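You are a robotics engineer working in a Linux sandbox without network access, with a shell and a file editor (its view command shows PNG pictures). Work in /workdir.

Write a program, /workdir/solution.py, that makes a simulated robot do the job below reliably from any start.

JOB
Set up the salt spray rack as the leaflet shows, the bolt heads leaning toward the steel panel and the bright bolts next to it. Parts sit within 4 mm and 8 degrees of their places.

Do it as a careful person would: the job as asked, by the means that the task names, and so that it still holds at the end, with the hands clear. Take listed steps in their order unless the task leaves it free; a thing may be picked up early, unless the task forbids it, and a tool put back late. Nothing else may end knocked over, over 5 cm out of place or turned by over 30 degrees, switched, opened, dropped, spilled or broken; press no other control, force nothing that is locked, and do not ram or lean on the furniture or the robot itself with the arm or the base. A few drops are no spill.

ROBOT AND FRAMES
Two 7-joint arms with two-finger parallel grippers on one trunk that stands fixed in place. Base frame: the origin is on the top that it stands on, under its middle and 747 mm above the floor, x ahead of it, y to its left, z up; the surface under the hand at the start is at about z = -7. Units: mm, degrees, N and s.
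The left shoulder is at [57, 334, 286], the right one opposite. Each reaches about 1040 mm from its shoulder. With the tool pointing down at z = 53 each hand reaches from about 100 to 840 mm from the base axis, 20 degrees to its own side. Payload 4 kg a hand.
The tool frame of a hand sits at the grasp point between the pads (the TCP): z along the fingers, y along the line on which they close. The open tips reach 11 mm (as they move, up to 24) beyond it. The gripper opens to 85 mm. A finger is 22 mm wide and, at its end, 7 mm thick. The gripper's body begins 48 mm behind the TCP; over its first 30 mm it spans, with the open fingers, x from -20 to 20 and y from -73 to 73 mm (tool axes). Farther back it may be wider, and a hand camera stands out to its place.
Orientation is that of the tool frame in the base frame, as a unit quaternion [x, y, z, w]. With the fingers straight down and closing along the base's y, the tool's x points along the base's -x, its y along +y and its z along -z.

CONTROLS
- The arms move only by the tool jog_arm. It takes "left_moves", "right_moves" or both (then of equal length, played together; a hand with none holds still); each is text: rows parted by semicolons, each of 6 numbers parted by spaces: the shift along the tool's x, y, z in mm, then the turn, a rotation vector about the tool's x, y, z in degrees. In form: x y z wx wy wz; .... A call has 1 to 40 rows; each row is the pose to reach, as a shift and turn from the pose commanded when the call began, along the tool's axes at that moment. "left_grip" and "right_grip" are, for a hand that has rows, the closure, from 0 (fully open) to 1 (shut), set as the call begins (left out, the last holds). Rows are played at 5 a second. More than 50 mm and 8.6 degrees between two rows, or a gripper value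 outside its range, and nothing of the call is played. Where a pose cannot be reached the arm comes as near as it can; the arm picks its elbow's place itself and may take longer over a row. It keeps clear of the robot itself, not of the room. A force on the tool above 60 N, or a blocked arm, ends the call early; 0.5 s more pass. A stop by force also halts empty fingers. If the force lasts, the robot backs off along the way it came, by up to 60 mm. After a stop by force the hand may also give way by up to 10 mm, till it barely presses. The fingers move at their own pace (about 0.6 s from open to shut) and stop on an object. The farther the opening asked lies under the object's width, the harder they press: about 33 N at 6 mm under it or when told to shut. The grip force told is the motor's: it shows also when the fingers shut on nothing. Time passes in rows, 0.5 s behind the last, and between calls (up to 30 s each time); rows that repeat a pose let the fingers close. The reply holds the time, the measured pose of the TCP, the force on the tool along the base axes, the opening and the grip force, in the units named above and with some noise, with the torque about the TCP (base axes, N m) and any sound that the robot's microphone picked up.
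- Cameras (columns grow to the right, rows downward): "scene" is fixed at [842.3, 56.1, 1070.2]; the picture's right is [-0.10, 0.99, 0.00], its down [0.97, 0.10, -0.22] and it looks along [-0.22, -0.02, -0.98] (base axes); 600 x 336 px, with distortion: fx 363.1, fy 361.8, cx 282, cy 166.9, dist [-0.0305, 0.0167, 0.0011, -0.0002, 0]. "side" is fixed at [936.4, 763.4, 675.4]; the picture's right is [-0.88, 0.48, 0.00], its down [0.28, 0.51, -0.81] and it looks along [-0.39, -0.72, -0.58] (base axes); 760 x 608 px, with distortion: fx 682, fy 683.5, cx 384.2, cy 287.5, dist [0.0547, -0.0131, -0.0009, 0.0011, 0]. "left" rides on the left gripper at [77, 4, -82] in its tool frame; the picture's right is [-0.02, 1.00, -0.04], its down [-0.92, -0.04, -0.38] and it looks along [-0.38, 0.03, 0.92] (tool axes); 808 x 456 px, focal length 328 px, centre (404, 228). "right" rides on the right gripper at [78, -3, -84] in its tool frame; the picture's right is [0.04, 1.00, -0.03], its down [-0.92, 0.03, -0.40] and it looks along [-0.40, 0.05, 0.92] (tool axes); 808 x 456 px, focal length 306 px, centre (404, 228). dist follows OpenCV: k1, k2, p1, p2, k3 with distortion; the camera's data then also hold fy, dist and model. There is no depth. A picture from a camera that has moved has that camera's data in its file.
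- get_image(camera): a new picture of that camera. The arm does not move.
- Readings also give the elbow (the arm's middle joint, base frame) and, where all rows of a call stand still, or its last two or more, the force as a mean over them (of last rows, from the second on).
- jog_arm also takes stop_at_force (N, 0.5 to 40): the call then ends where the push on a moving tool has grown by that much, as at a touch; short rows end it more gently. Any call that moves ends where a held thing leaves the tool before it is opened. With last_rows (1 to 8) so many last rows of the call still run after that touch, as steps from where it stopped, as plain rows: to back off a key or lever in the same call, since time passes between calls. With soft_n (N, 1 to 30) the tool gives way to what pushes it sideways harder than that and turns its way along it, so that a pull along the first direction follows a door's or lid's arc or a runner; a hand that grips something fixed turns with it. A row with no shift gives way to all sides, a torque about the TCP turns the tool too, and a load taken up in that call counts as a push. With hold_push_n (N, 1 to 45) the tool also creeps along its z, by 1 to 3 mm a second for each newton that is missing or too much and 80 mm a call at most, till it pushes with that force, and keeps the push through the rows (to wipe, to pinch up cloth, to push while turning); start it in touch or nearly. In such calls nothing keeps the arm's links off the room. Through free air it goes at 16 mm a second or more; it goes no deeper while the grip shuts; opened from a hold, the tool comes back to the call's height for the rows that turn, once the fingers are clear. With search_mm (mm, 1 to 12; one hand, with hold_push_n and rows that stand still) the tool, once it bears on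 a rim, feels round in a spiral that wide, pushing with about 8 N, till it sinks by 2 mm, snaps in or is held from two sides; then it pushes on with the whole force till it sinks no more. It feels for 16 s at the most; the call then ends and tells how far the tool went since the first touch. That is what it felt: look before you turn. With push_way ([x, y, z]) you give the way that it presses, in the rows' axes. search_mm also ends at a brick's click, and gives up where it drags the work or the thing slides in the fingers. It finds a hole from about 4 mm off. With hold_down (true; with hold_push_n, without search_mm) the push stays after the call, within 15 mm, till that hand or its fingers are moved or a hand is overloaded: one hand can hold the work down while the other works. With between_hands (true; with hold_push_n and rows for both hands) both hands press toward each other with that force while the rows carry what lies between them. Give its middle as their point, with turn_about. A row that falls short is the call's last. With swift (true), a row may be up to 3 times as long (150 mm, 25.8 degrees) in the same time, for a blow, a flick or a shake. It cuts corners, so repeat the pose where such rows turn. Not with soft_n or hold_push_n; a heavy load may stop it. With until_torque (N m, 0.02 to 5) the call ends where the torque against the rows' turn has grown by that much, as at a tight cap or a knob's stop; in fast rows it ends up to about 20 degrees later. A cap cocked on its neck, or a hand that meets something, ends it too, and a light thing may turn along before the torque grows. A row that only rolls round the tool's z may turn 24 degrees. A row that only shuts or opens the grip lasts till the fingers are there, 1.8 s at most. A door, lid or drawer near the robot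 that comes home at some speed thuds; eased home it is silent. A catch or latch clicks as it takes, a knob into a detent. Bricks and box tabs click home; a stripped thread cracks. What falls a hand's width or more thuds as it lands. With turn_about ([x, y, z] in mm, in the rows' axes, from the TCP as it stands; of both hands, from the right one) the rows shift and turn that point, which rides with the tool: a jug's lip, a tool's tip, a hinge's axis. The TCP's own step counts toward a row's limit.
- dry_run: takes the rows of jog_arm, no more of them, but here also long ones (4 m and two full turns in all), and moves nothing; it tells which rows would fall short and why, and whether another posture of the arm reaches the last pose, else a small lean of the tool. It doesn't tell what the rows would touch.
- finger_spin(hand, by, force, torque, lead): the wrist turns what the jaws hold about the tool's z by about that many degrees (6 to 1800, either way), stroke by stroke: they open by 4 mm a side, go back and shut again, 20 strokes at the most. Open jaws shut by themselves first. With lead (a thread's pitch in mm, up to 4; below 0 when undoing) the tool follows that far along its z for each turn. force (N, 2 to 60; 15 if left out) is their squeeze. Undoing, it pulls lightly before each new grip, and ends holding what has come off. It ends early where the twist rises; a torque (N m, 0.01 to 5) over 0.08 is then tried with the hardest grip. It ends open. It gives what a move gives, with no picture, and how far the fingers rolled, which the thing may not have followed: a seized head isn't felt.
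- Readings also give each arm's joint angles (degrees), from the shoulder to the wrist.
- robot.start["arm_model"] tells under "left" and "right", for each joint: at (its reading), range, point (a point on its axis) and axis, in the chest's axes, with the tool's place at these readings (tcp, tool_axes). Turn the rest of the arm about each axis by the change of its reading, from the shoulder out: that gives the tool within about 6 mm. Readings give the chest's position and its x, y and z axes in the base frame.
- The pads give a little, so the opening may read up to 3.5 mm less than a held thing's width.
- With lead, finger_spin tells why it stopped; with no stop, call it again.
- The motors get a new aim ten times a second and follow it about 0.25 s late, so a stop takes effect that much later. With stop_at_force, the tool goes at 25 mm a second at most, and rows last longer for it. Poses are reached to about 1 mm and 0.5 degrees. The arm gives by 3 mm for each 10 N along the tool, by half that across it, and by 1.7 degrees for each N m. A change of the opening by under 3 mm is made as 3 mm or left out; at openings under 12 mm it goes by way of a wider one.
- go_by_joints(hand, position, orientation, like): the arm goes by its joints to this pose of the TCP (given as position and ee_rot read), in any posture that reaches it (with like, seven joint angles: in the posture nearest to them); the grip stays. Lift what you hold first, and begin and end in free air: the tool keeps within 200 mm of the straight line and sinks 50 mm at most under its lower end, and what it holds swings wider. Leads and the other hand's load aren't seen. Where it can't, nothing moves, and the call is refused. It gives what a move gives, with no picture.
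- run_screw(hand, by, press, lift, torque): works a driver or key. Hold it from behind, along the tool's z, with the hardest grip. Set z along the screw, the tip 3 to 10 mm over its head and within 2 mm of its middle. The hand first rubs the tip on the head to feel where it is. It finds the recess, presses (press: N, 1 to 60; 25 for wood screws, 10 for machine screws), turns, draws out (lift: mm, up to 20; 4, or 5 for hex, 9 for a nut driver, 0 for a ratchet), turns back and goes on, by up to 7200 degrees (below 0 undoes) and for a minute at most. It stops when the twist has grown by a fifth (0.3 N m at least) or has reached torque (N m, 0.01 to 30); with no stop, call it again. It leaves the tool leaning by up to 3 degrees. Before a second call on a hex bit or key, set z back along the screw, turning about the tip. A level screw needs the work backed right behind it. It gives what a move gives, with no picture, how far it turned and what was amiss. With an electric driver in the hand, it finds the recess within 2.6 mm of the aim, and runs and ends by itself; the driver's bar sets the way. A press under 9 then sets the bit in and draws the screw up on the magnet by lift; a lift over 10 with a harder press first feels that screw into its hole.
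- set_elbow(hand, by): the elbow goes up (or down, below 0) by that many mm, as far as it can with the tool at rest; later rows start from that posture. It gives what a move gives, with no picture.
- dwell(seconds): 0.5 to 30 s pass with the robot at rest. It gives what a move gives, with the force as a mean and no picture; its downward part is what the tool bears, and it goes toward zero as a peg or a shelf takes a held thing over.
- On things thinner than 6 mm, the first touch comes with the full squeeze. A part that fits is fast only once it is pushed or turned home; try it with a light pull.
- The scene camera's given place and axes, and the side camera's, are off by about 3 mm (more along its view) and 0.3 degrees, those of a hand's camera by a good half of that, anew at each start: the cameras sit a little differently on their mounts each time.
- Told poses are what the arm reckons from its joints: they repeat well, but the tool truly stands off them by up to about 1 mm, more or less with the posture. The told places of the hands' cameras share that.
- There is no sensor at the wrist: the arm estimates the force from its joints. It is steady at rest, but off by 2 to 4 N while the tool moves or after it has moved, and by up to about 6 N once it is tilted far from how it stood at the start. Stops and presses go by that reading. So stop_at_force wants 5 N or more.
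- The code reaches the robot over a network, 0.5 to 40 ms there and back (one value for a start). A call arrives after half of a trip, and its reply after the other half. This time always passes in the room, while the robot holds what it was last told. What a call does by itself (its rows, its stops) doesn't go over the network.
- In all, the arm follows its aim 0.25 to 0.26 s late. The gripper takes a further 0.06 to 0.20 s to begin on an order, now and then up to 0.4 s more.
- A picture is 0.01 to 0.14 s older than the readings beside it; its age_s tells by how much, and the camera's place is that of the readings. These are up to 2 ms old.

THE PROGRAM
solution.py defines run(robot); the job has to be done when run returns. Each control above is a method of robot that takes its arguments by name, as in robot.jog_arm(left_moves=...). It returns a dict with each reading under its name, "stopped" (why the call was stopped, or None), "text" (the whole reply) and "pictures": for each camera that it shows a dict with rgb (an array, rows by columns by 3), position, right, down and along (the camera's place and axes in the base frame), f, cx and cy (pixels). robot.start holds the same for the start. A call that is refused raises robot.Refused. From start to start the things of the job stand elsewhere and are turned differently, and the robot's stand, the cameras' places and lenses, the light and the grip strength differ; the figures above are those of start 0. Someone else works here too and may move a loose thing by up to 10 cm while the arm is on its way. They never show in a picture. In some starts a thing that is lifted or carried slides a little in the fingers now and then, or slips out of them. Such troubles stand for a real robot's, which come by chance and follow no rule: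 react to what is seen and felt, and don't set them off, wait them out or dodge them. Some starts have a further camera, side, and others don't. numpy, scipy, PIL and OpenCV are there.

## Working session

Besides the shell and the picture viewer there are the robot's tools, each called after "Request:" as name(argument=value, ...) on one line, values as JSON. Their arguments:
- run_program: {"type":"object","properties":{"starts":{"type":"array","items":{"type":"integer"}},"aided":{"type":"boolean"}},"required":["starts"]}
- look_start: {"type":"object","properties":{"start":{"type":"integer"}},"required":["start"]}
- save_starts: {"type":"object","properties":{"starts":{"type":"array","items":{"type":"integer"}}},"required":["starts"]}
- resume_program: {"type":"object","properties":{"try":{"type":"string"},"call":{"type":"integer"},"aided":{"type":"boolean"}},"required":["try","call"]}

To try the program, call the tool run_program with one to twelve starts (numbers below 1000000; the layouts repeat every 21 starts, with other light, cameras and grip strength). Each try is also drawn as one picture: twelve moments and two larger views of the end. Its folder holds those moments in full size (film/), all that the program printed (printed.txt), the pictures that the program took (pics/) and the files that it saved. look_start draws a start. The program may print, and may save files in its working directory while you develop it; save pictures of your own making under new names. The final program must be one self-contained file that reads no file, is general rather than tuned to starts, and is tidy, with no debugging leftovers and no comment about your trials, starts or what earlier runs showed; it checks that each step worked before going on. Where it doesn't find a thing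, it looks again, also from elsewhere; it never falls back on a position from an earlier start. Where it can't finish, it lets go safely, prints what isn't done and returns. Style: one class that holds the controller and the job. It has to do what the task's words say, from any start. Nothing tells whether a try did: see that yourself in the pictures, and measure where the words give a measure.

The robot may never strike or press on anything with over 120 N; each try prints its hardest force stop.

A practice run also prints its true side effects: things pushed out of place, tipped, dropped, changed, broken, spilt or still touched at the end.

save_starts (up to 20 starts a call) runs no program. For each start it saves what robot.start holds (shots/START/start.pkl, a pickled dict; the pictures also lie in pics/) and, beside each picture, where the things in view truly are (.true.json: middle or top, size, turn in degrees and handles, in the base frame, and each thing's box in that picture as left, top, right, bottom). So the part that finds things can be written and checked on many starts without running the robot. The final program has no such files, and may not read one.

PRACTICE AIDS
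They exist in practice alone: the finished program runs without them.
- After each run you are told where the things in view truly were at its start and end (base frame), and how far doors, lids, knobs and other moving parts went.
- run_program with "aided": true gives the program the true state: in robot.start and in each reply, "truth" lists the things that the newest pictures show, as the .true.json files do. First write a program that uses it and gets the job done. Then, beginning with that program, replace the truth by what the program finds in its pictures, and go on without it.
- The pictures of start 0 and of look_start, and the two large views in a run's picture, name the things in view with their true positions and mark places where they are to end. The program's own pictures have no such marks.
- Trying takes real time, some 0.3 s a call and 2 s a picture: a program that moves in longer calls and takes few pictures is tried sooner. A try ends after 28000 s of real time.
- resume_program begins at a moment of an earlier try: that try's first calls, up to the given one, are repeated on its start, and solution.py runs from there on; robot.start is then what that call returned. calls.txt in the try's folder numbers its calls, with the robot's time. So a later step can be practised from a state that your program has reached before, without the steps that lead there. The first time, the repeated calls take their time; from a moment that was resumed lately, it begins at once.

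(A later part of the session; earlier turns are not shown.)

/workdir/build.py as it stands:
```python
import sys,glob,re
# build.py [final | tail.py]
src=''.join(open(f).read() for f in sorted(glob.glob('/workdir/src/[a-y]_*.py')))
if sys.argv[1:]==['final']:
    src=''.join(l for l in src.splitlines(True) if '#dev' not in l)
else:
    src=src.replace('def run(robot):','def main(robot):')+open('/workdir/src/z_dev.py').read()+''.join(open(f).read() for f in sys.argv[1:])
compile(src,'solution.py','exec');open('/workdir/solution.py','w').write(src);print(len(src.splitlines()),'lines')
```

```bash
cd /workdir && ls && python3 build.py final && awk 'length>120 {print FILENAME": "FNR": "$0}' solution.py; wc -l solution.py src/*.py; free -m
```

```text
G.json
R.pkl
bright.pkl
build.py
crop.py
d.py
e.py
ed.py
explore.py
g2.py
geofit.py
lib.py
mont.py
mouths.pkl
old
pics
q.py
resume.py
runs
s.py
shots
show.py
solution.py
src
src_ctx2
src_ctx3
src_ctx4
src_ctx5
src_ctx6
stack.py
start0
stuck.pkl
t1.py
t10.py
t11.py
t12.py
t13.py
t14.py
t15.py
t16.py
t17.py
t18.py
t19.py
t2.py
t20.py
t21.py
t22.py
t23.py
t24.py
t25.py
t26.py
t27.py
t28.py
t29.py
t3.py
t30.py
t31.py
t32.py
t33.py
t34.py
t35.py
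t36.py
t37.py
t38.py
t39.py
t4.py
t40.py
t41.py
t42.py
t43.py
t44.py
t45.py
t46.py
t47.py
t48.py
t49.py
t5.py
t50.py
t6.py
t7.py
t8.py
t9.py
tr.py
v
x_drop.py
x_first.py
x_mouth.py
x_resume.py
x_survey.py
1937 lines
solution.py: 945:     limbs = [moved(cone(55, -30, 55, length(end - arm.elbow) + 30), shift(*arm.elbow) @ turn(*swing(Z, end - arm.elbow)))
solution.py: 1695:         self.play(way.hand, [eased(way.hand, self.tool(way.hand) @ shift(z=-back), 1) for back in (8, 18, 30, 45, 60, 60)])
solution.py: 1724:         load.grip = pads @ to_pose(found.step * (1 if found.slid > SLIDE else 0.3 * len(views))) @ inverse(pads) @ load.grip
  1937 solution.py
    90 src/a_geo.py
   152 src/b_shapes.py
   158 src/c_parts.py
   223 src/d_vision.py
   118 src/e_kinds.py
   171 src/f_detect.py
   120 src/g_arm.py
   468 src/h_control.py
   464 src/i_handle.py
    45 src/z_dev.py
  3946 total
               total        used        free      shared  buff/cache   available
Mem:            3987         355        3325          13         544        3631
Swap:              0           0           0
```

```bash
cd /workdir && sed -n 1,520p solution.py
```

```text
"""Builds the salt spray rack with two arms, guided by the hand cameras and by touch."""
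from collections import Counter
from functools import lru_cache
from itertools import product
from types import SimpleNamespace as Record

import cv2
import numpy as np
from scipy.spatial import ConvexHull
from scipy.spatial.transform import Rotation

HANDS = ("left", "right")
SIDE = {"left": 1.0, "right": -1.0}
OTHER = {"left": "right", "right": "left"}
X, Y, Z = np.eye(3)


def altered(record, **changes):
    return Record(**{**vars(record), **changes})


# ---------------------------------------------------------------- poses (4 x 4, mm, degrees)

def shift(x=0.0, y=0.0, z=0.0):
    pose = np.eye(4)
    pose[:3, 3] = x, y, z
    return pose


def turn(x=0.0, y=0.0, z=0.0):
    """Pose that turns by a rotation vector."""
    pose = np.eye(4)
    pose[:3, :3] = cv2.Rodrigues(np.radians(np.array([x, y, z], float)))[0]
    return pose


def inverse(pose):
    back = np.eye(4)
    back[:3, :3] = pose[:3, :3].T
    back[:3, 3] = -pose[:3, 3] @ pose[:3, :3]
    return back


def to_pose(step):
    return shift(*step[:3]) @ turn(*step[3:])


def to_step(pose):
    return np.r_[pose[:3, 3], Rotation.from_matrix(pose[:3, :3]).as_rotvec(degrees=True)]


def apply(pose, points):
    return np.asarray(points, float) @ pose[:3, :3].T + pose[:3, 3]


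def length(vectors):
    return np.linalg.norm(vectors, axis=-1)


def unit(vectors):
    return vectors / np.maximum(length(vectors), 1e-9)[..., None]


def angle(a, b):
    return np.degrees(np.arccos(np.clip(np.sum(unit(a) * unit(b), axis=-1), -1, 1)))


def swing(a, b):
    """Shortest turn, as a rotation vector, that takes direction a to direction b."""
    return unit(np.cross(a, b)) * angle(a, b)


def placed(pose, position):
    moved = pose.copy()
    moved[:3, 3] = position
    return moved


FINGERS_DOWN = turn(y=180)


def lean_and_yaw(tool):
    lean = swing(-Z, tool[:3, 2])
    upright = turn(*-lean) @ tool
    return lean, np.degrees(np.arctan2(-upright[0, 1], upright[1, 1]))


def tool_pose(position, lean, yaw):
    return placed(turn(*lean) @ turn(z=yaw) @ FINGERS_DOWN, position)


# ---------------------------------------------------------------- shapes
# A shape has convex solids (corner points), edges (point, direction) and rounds (point on the
# axis, axis, radius, slope), whose outline depends on where they are seen from.

def piece(solids=(), edges=(), rounds=()):
    return Record(solids=list(solids), edges=np.reshape(edges, (-1, 6)), rounds=np.reshape(rounds, (-1, 8)))


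def union(*pieces):
    return piece([solid for p in pieces for solid in p.solids],
                 np.vstack([p.edges for p in pieces]), np.vstack([p.rounds for p in pieces]))


def moved(shape, pose, scale=1.0):
    def carry(rows):
        rows = rows.copy()
        rows[:, :3] = apply(pose, rows[:, :3] * scale)
        rows[:, 3:6] = rows[:, 3:6] @ pose[:3, :3].T
        rows[:, 6:7] *= scale
        return rows
    return piece([apply(pose, solid * scale) for solid in shape.solids], carry(shape.edges), carry(shape.rounds))


def spread(size, pitch):
    """Fractions that divide a stretch evenly."""
    count = int(size / pitch + 0.37)
    return (np.arange(count) + 0.5) / max(count, 1)


def lines(starts, ends, pitch):
    return piece(edges=[np.r_[a + t * (b - a), unit(b - a)]
                        for a, b in zip(starts, ends) for t in spread(length(b - a), pitch)])


def level(outline, z):
    return np.array([(x, y, z) for x, y in outline], float)


def loop(outline, z, pitch=3.0):
    return lines(level(outline, z), np.roll(level(outline, z), 1, axis=0), pitch)


def rectangle(x0, x1, y0, y1):
    return [(x0, y0), (x1, y0), (x1, y1), (x0, y1)]


def polygon(radius, corners):
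    angles = np.arange(corners) * 2 * np.pi / corners
    return np.c_[np.cos(angles), np.sin(angles)] * radius


def block(outline, z0, z1):
    return piece([np.vstack([level(outline, z0), level(outline, z1)])])


def frame(outline, z0, z1, pitch=3.0):
    return union(loop(outline, z0, pitch), loop(outline, z1, pitch),
                 lines(level(outline, z0), level(outline, z1), pitch))


def prism(outline, z0, z1, pitch=3.0):
    return union(block(outline, z0, z1), frame(outline, z0, z1, pitch))


def circle(radius, z, x=0.0, y=0.0):
    ring = level(polygon(1.0, int(12.37 + 1.5 * radius)), 0)
    return piece(edges=np.c_[ring * radius + (x, y, z), np.cross(Z, ring)])


def cone(r0, z0, r1, z1):
    corners = 12 if max(r0, r1) < 25 else 20
    solid = np.vstack([level(polygon(r0, corners), z0), level(polygon(r1, corners), z1)])
    return piece([solid], rounds=[(0, 0, z0 + t * (z1 - z0), 0, 0, 1, r0 + t * (r1 - r0), (r1 - r0) / (z1 - z0))
                                  for t in spread(z1 - z0, 3.0)])


def skin(corners, pitch):
    """Points all over the surface of a convex solid."""
    points = [corners]
    for a, b, c in corners[ConvexHull(corners).simplices]:
        n = int(2 * max(length(b - a), length(c - a)) / pitch) + 1
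        i, j = np.triu_indices(n + 1)
        points.append(a + np.outer(i / n, b - a) + np.outer((j - i) / n, c - a))
    points = np.vstack(points)
    keep = np.unique(np.round(points / pitch), axis=0, return_index=True)[1]
    return points[np.union1d(keep, np.arange(len(corners)))]


def finish(shape, scale=1.0, pitch=None):
    """Scales a shape and adds what sight lines and clearances are computed from."""
    shape = moved(shape, np.eye(4), scale)
    shape.planes = [np.unique(ConvexHull(solid).equations.round(5), axis=0) for solid in shape.solids]
    shape.low = np.array([solid.min(axis=0) for solid in shape.solids])
    shape.high = np.array([solid.max(axis=0) for solid in shape.solids])
    shape.corners = np.vstack(shape.solids)
    if pitch:
        shape.skin = np.vstack([skin(solid, pitch) for solid in shape.solids])
    return shape


def contour(shape, eye):
    """Edge points and their directions for an eye given in the shape's frame."""
    centre, axis, radius, slope = np.split(shape.rounds, [3, 6, 7], axis=1)
    height = np.sum((eye - centre) * axis, axis=1, keepdims=True)
    toward = eye - centre - height * axis
    distance = np.maximum(length(toward)[:, None], 1e-6)
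    rows, cos = [shape.edges], (radius + slope * height) / distance
    seen = np.abs(cos[:, 0]) < 0.97
    for side in (1, -1):
        out = cos * unit(toward) + side * np.sqrt(np.maximum(1 - cos ** 2, 0)) * np.cross(axis, unit(toward))
        rows.append(np.c_[centre + radius * out, unit(axis + slope * out)][seen])
    rows = np.vstack(rows)
    return rows[:, :3], rows[:, 3:]


def hidden(points, eye, bodies, margin=-0.15):
    """Which points have a body (shape, pose), grown by the margin, between them and the eye."""
    covered = np.zeros(len(points), bool)
    for shape, pose in bodies:
        start, end = apply(inverse(pose), points), apply(inverse(pose), eye)
        rays = unit(start - end)
        middles = (shape.low + shape.high) / 2 - end
        radii = length(shape.high - shape.low) / 2 + abs(margin)
        near = length(middles) ** 2 - (rays @ middles.T) ** 2 < radii ** 2
        for k in np.flatnonzero(near.any(axis=0)):
            index = np.flatnonzero(near[:, k] & ~covered)
            normals, offsets = shape.planes[k][:, :3], shape.planes[k][:, 3] - margin
            outside = start[index] @ normals.T + offsets
            rate = end @ normals.T + offsets - outside
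            at = -outside / np.where(np.abs(rate) < 1e-9, 1e-9, rate)
            enter = np.where(rate <= -1e-9, at, 0).max(axis=1, initial=0)
            leave = np.where(rate > -1e-9, at, 1).min(axis=1, initial=1)
            covered[index] = enter < leave
    return covered


def distances(points, bodies, limit):
    """About how far each point is from the nearest body, up to a limit; negative inside."""
    nearest = np.full(len(points), float(limit))
    for shape, pose in bodies:
        local = apply(inverse(pose), points)
        close = np.all((shape.low - limit < local.max(axis=0)) & (shape.high + limit > local.min(axis=0)), axis=1)
        for k in np.flatnonzero(close):
            index = np.arange(len(local))
            for axis in (2, 1, 0):
                along = local[index, axis]
                index = index[(along > shape.low[k, axis] - limit) & (along < shape.high[k, axis] + limit)]
            outside = (local[index] @ shape.planes[k][:, :3].T + shape.planes[k][:, 3]).max(axis=1)
            nearest[index] = np.minimum(nearest[index], outside)
    return nearest



# ---------------------------------------------------------------- the kit, at its nominal size
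# Kit frame: origin on the mat between the slots, x toward the panel's holder, y along the bars.

USUAL_SCALE = 0.96
SLOPE = 20.0
MAT = rectangle(-79.3, 219.3, -419.7, 419.7)
BASE = rectangle(-70, 108, -150, 150)
TABLE_LEVEL, BASE_LEVEL = -8.0, 17.8
PANEL_CLIP = shift(94.9, 0, BASE_LEVEL) @ turn(y=-SLOPE)
PANEL_STAND = shift(112.1, 205, 1.5) @ turn(y=-SLOPE)


def panel_holder(height):
    mouth = lines(level([(-3, -28), (3, -28)], height), level([(-3, 28), (3, 28)], height), 4)
    return union(prism(rectangle(-8, 8, -30, 30), -4, height, 4), mouth)


def ring(outer, inner, height):
    return union(cone(outer, 0, outer, height), circle(outer, 0), circle(outer, height), circle(inner, height))


def base_shape():
    slots = [moved(loop(rectangle(-55.35, 55.35, -6.3, 6.3), BASE_LEVEL), shift(y=y)) for y in (85, -85)]
    sockets = [circle(15.55, BASE_LEVEL - 0.5, 0, y) for y in (127, -127)]
    return union(prism(BASE, 0, BASE_LEVEL, 6), moved(panel_holder(22), PANEL_CLIP), *slots, *sockets)


def holders_shape():
    label = block(rectangle(193, 215.5, -408.5, -308), -1, 0.1)
    pieces = [label, moved(panel_holder(20), PANEL_STAND)]
    for side in (1, -1):
        holes = [circle(6.4, 23.7, 0, y) for y in (-42.3, 0, 42.3)]
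        pieces += [moved(prism(rectangle(-63, 63, -14, 14), 0, 13.6, 6), shift(-5, 215 * side)),
                   moved(union(prism(rectangle(-14.1, 14.1, -62, 62), 0, 23.7, 6), *holes), shift(145.1, 320 * side)),
                   moved(ring(21, 15.5, 11.6), shift(75, 275 * side)),
                   moved(ring(20, 13.15, 19.6), shift(0, 350 * side))]
        pieces += [moved(prism(rectangle(-15, 15, -4, 4), 0, 9.7, 5), shift(165.1, y * side)) for y in (26, 204)]
    return union(*pieces)


def ground_shape():
    table = block(rectangle(-900, 900, -900, 900), -60, TABLE_LEVEL)
    return union(block(MAT, TABLE_LEVEL, 0), loop(MAT, 0, 12), table)


def floor_level(x, y):
    """The height of whatever a loose part would lie on: table, mat or base."""
    z = np.full(np.shape(x), TABLE_LEVEL)
    for ((x0, y0), _, (x1, y1), _), height in ((MAT, 0), (BASE, BASE_LEVEL)):
        z = np.where((x0 < x) & (x < x1) & (y0 < y) & (y < y1), height, z)
    return z


def plate_shape():
    teeth = [[(a, 71.8), (a, 86.5), (a + 1.5, 88), (b - 1.5, 88), (b, 86.5), (b, 71.8)]
             for a, b in ((-55, -37.5), (-22.5, 22.5), (37.5, 55))]
    outline = [(-55, 0)] + sum(teeth, [])[1:-1] + [(55, 0)]
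    solids = [block(face, -6, 6) for face in teeth + [rectangle(-55, 55, 0, 71.8), rectangle(-22.5, 22.5, 0, 80)]]
    return moved(union(frame(outline, -6, 6), *solids), turn(x=90))


def bar_shape():
    holes = [circle(6.5, z, 0, y) for y in (-48, 0, 48) for z in (-6.65, 6.65)]
    body = union(prism(rectangle(-16.1, 16.1, -78, 78), -6.65, 6.65, 4), *holes)
    tenons = [prism(rectangle(-6.85, 6.85, 78 * side, 99.8 * side), -6.85, 6.85) for side in (1, -1)]
    return union(moved(body, turn(y=SLOPE)), *tenons)


def bolt_shape(shiny):
    head = moved(prism(polygon(9.85, 6), 45, 52.6, 2.5), turn(z=30))
    end = circle(3.5, 0) if shiny else circle(5.75, 2.6)
    return union(cone(5.75, 2.6, 5.75, 45), cone(3.5, 0, 5.65, 2.6), end, head)


def tube_shape():
    return union(cone(15, 0, 15, 99.6), circle(15, 0), circle(15, 99.6), circle(13.6, 99.6))


def funnel_shape():
    profile = [(11.8, 0), (12.65, 1.5), (12.65, 15), (16.8, 15), (16.8, 27.8), (5.2, 27.8), (50.2, 100), (50.2, 105.8)]
    walls = [cone(*a, *b) for a, b in zip(profile, profile[1:]) if a[1] < b[1]]
    return union(*walls, *[circle(*corner) for corner in profile[:1] + profile[3:]])


def hollow_funnel_shape():
    """The funnel with an open bowl, so that its throat can be seen."""
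    solid = funnel_shape()
    section = np.array([(3.8, 0, 27.8), (5.2, 0, 27.8), (50.2, 0, 100), (48.8, 0, 100)])
    stave = piece([np.vstack([section, apply(turn(z=18), section)])])
    return union(piece(solid.solids[:3], solid.edges, solid.rounds), circle(4.45, 29.5), circle(48.4, 105.5),
                 *[moved(stave, turn(z=yaw)) for yaw in range(0, 360, 18)])


def panel_shape():
    sheet = rectangle(-25.2, 25.2, 0, 80)
    solids = block(sheet, -0.1, 0.1), block(rectangle(-23, 23, 2, 78), -0.2, 0.2)
    return moved(union(*solids, loop(sheet, 0)), turn(z=90) @ turn(x=90))


def leaflet_shape():
    return moved(prism([(96.5, 0), (-55, 262), (-96.5, 0)], -210, 210, 12), turn(x=90))


def leaflet_space():
    """Where the leaflet may stand behind the kit."""
    return moved(block([(-115, -8), (-310, 262), (-380, 262), (-380, -8)], -330, 330), turn(x=90))


def blanket(height):
    """A body over the whole table that stands for things whose places aren't known."""
    return finish(block(rectangle(-900, 1200, -1200, 1200), 0, height)), np.eye(4)


def robot_posts():
    """The trunk and the two columns that carry the arms, in the base frame."""
    column = union(cone(62, 0, 62, 360), block(rectangle(-65, 65, -65, 65), -10, 15))
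    trunk = union(cone(55, -10, 55, 80), cone(35, 80, 35, 400))
    return finish(union(trunk, *[moved(column, shift(60, y)) for y in (330, -330)]))


# ---------------------------------------------------------------- the gripper, in the tool frame

FULL_WIDTH = 85.0
GAZE = unit(np.array([-0.2, 0.0, 0.98]))


def fingertip(width):
    """How far the tips reach beyond the TCP at an opening."""
    return np.sqrt(55 ** 2 - (width / 2 - 6.5) ** 2) - 30.5


@lru_cache(maxsize=None)
def gripper(width):
    half, tip = width / 2, fingertip(width)
    back = [(half + out, tip - up) for out, up in ((2, 5), (8, 5), (14, 15), (14, 46), (2, 46))]
    link = [(half + out, tip - up) for out, up in ((2, 38), (16, 38), (33, 46), (33, 58))] + [(66, -95), (10, -95)]
    upright = turn(z=90) @ turn(x=90)
    finger = union(block(rectangle(-11, 11, half, half + 7.5), tip - 37.5, tip),
                   moved(block(back, -8, 8), upright), moved(block(link, -20, 20), upright))
    fingers = finish(union(finger, moved(finger, turn(z=180))), pitch=6)
    body = finish(union(block(rectangle(-32, 32, -44, 44), -142, -68), cone(47, -360, 47, -135),
                        block(rectangle(40, 95, -25, 25), -115, -70), block(rectangle(40, 95, -48, 48), -175, -140),
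                        block(rectangle(-70, -30, -25, 25), -140, -95)), pitch=16)
    whole = finish(union(fingers, body))
    whole.skin, whole.fingers = np.vstack([fingers.skin, body.skin]), fingers
    whole.margin = np.clip(0.12 * (tip - 15 - whole.skin[:, 2]), 0, 20)
    return whole


def pad_marks(width):
    """Edges of the open pads that the hand's own camera sees sharply."""
    starts = [(11, 1.59, -25), (11, 6.81, -25), (11, 2, 8.49), (11, 2, -25.73), (-6, 0, 11.36), (-10.57, 0, -15)]
    ends = [(11, 1.59, 4), (11, 6.81, -10), (11, 6, 8.49), (11, 6, -25.73), (6, 0, 11.36), (-10.57, 0, 4)]
    marks = [lines((starts + Y * width / 2) * (1, side, 1), (ends + Y * width / 2) * (1, side, 1), 1.5)
             for side in (1, -1)]
    return finish(union(*marks, block(rectangle(-32, 32, -44, 44), -142, -68)))


# ---------------------------------------------------------------- fitting shapes to pictures

def gradients(image):
    """An image's slopes along its columns and rows, and the slope under which it's all grain."""
    slopes = [cv2.Sobel(image, -1, dx, 1 - dx, scale=0.125) for dx in (1, 0)]
    return dict(slopes=slopes, faint=max(2.0, 2.0 * float(np.median(length(slopes[0][::3, ::3])))))


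def tint(rgb):
    """Redness, blueness and lightness on a log scale."""
    red, green, blue = np.moveaxis(np.log(rgb + 4), -1, 0)
    return np.stack([red - green, blue - green, green], -1)


def make_view(picture):
    """A picture as a pinhole camera; share is how much of a shape's outline can be expected to show."""
    rgb = np.ascontiguousarray(picture["rgb"], dtype=np.uint8)
    focal, centre = picture["f"], np.array([picture["cx"], picture["cy"]]) - 0.5
    if "dist" in picture:
        lens = np.array([[focal, 0, centre[0]], [0, picture.get("fy", focal), centre[1]], [0, 0, 1]])
        ideal = lens.copy()
        ideal[1, 1] = focal
        rgb = cv2.undistort(rgb, lens, np.asarray(picture["dist"], float), None, ideal)
    pose = shift(*picture["position"])
    pose[:3, :3] = Rotation.from_matrix(np.c_[picture["right"], picture["down"], picture["along"]]).as_matrix()
    smooth = cv2.GaussianBlur(rgb.astype(np.float32), (0, 0), 0.8)
    hues = cv2.GaussianBlur(tint(smooth) * np.float32([200, 150, 30]), (0, 0), 0.5)
    clear = np.zeros(rgb.shape[:2], np.uint8)
    clear[4:-4, 4:-4] = 1
    return Record(rgb=smooth, pose=pose, focal=focal, centre=centre, clear=clear, share=1.0, hues=gradients(hues),
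                  **gradients(smooth))


def project(view, points):
    local = apply(inverse(view.pose), points)
    return local[..., :2] / np.maximum(local[..., 2:], 1.0) * view.focal + view.centre


def sample(image, pixels):
    """Values of an image at any array of pixel places; zero outside it."""
    flat = np.reshape(pixels, (-1, 2)).astype(np.float32)
    padded = np.vstack([flat, np.zeros((1024 - len(flat) % 1024, 2), np.float32)]).reshape(-1, 1024, 2)
    values = cv2.remap(image, np.clip(padded, -9, 9999), None, cv2.INTER_LINEAR)
    return values.reshape(-1, *image.shape[2:])[:len(flat)].reshape(*pixels.shape[:-1], *image.shape[2:])


def silhouette(view, bodies, grow=0):
    """Mask of the pixels that bodies cover."""
    mask = np.zeros(view.clear.shape, np.uint8)
    for shape, pose in bodies:
        for solid in shape.solids:
            local = apply(inverse(view.pose) @ pose, solid)
            ahead, behind = local[local[:, 2] > 5], local[local[:, 2] <= 5]
            if len(ahead):
                spans = behind[:, None] - ahead
                cut = np.vstack([ahead, (ahead + spans * (5 - ahead[:, 2:]) / spans[..., 2:]).reshape(-1, 3)])
                pixels = (cut[:, :2] / cut[:, 2:] * view.focal + view.centre).clip(-3e4, 3e4)
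                cv2.fillConvexPoly(mask, cv2.convexHull(np.round(pixels).astype(np.int32)), 1)
    return cv2.dilate(mask, np.ones((2 * grow + 1,) * 2, np.uint8)) > 0


def visible_edges(view, bodies, others=()):
    """Edge points of bodies, and their directions, that nothing hides in a view."""
    eye, rows = view.pose[:3, 3], []
    for shape, pose in bodies:
        points, directions = contour(shape, apply(inverse(pose), eye))
        rows.append(np.c_[apply(pose, points), directions @ pose[:3, :3].T])
    points, directions = np.split(np.vstack(rows), 2, axis=1)
    keep = sample(view.clear, project(view, points)) > 0
    keep &= np.abs(np.sum(unit(points - eye) * directions, axis=1)) < 0.985
    for group in (bodies, others):
        if keep.any():
            keep[keep] = ~hidden(points[keep], eye, group)
    return points[keep], directions[keep]


def edge_offsets(view, points, directions, reach):
    """For each model edge point: its normal in the picture and how far along it the picture's edge lies."""
    pixels = project(view, points)
    along = unit(project(view, points + 0.1 * directions) - pixels)
    normal = np.c_[-along[:, 1], along[:, 0]]
    steps = np.arange(-np.ceil(reach) - 1, np.ceil(reach) + 1.5)
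    places = pixels[:, None] + steps[:, None] * normal[:, None]
    places = places + np.reshape([-1.0, 1.0], (2, 1, 1, 1)) * along[:, None]
    gx, gy = (sample(slope, places).mean(axis=0) for slope in view.slopes)
    across = length(gx * normal[:, None, :1] + gy * normal[:, None, 1:])
    lengthwise = length(gx * along[:, None, :1] + gy * along[:, None, 1:])
    before, here, after = across[:, :-2], across[:, 1:-1], across[:, 2:]
    peak = (here >= before) & (here > after) & (here > view.faint) & (lengthwise[:, 1:-1] < 0.5 * here)
    offsets = steps[1:-1] + np.clip(0.5 * (before - after) / np.minimum(before + after - 2 * here, -1e-6), -0.5, 0.5)
    merit = peak * np.sqrt(np.minimum(here, 40)) * np.exp(-(offsets / reach) ** 2)
    best = np.arange(len(points)), merit.argmax(axis=1)
    return normal, offsets[best], np.where(peak[best], here[best], 0)


def edge_pulls(view, points, directions, reach):
    """For each edge point: pixels that it moves for each mm, pixels that it is off, and its weight."""
    normal, offsets, strength = edge_offsets(view, points, directions, reach)
    local = apply(inverse(view.pose), points)
    rates = np.c_[normal, -np.sum(normal * local[:, :2], axis=1) / local[:, 2]] * view.focal / local[:, 2:]
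    return rates @ view.pose[:3, :3].T, offsets, np.minimum(strength / 12, 1)


def levers(points, rates, pivot):
    """Pixels that each edge point moves for a shift along, and a turn about, the axes of a pivot."""
    rates = rates @ pivot[:3, :3]
    return np.c_[rates, np.radians(np.cross(apply(inverse(pivot), points), rates))]


def robust_step(rows, offsets, weights, slack, gone, softness, locked=0.0):
    """Least squares step that discounts outliers and is drawn back by the way gone so far."""
    stiffness = np.diag(np.asarray(slack, float) ** -2) + np.outer(locked, locked)
    step = np.zeros(len(gone))
    for scale in (2.0, 1.4, 1.0, 1.0):
        trust = weights / (1 + ((offsets - rows @ step) / (scale * softness)) ** 2) ** 2
        information = rows.T @ (rows * trust[:, None]) + stiffness
        step = np.linalg.solve(information, rows.T @ (trust * offsets) - stiffness @ gone)
    return step
```

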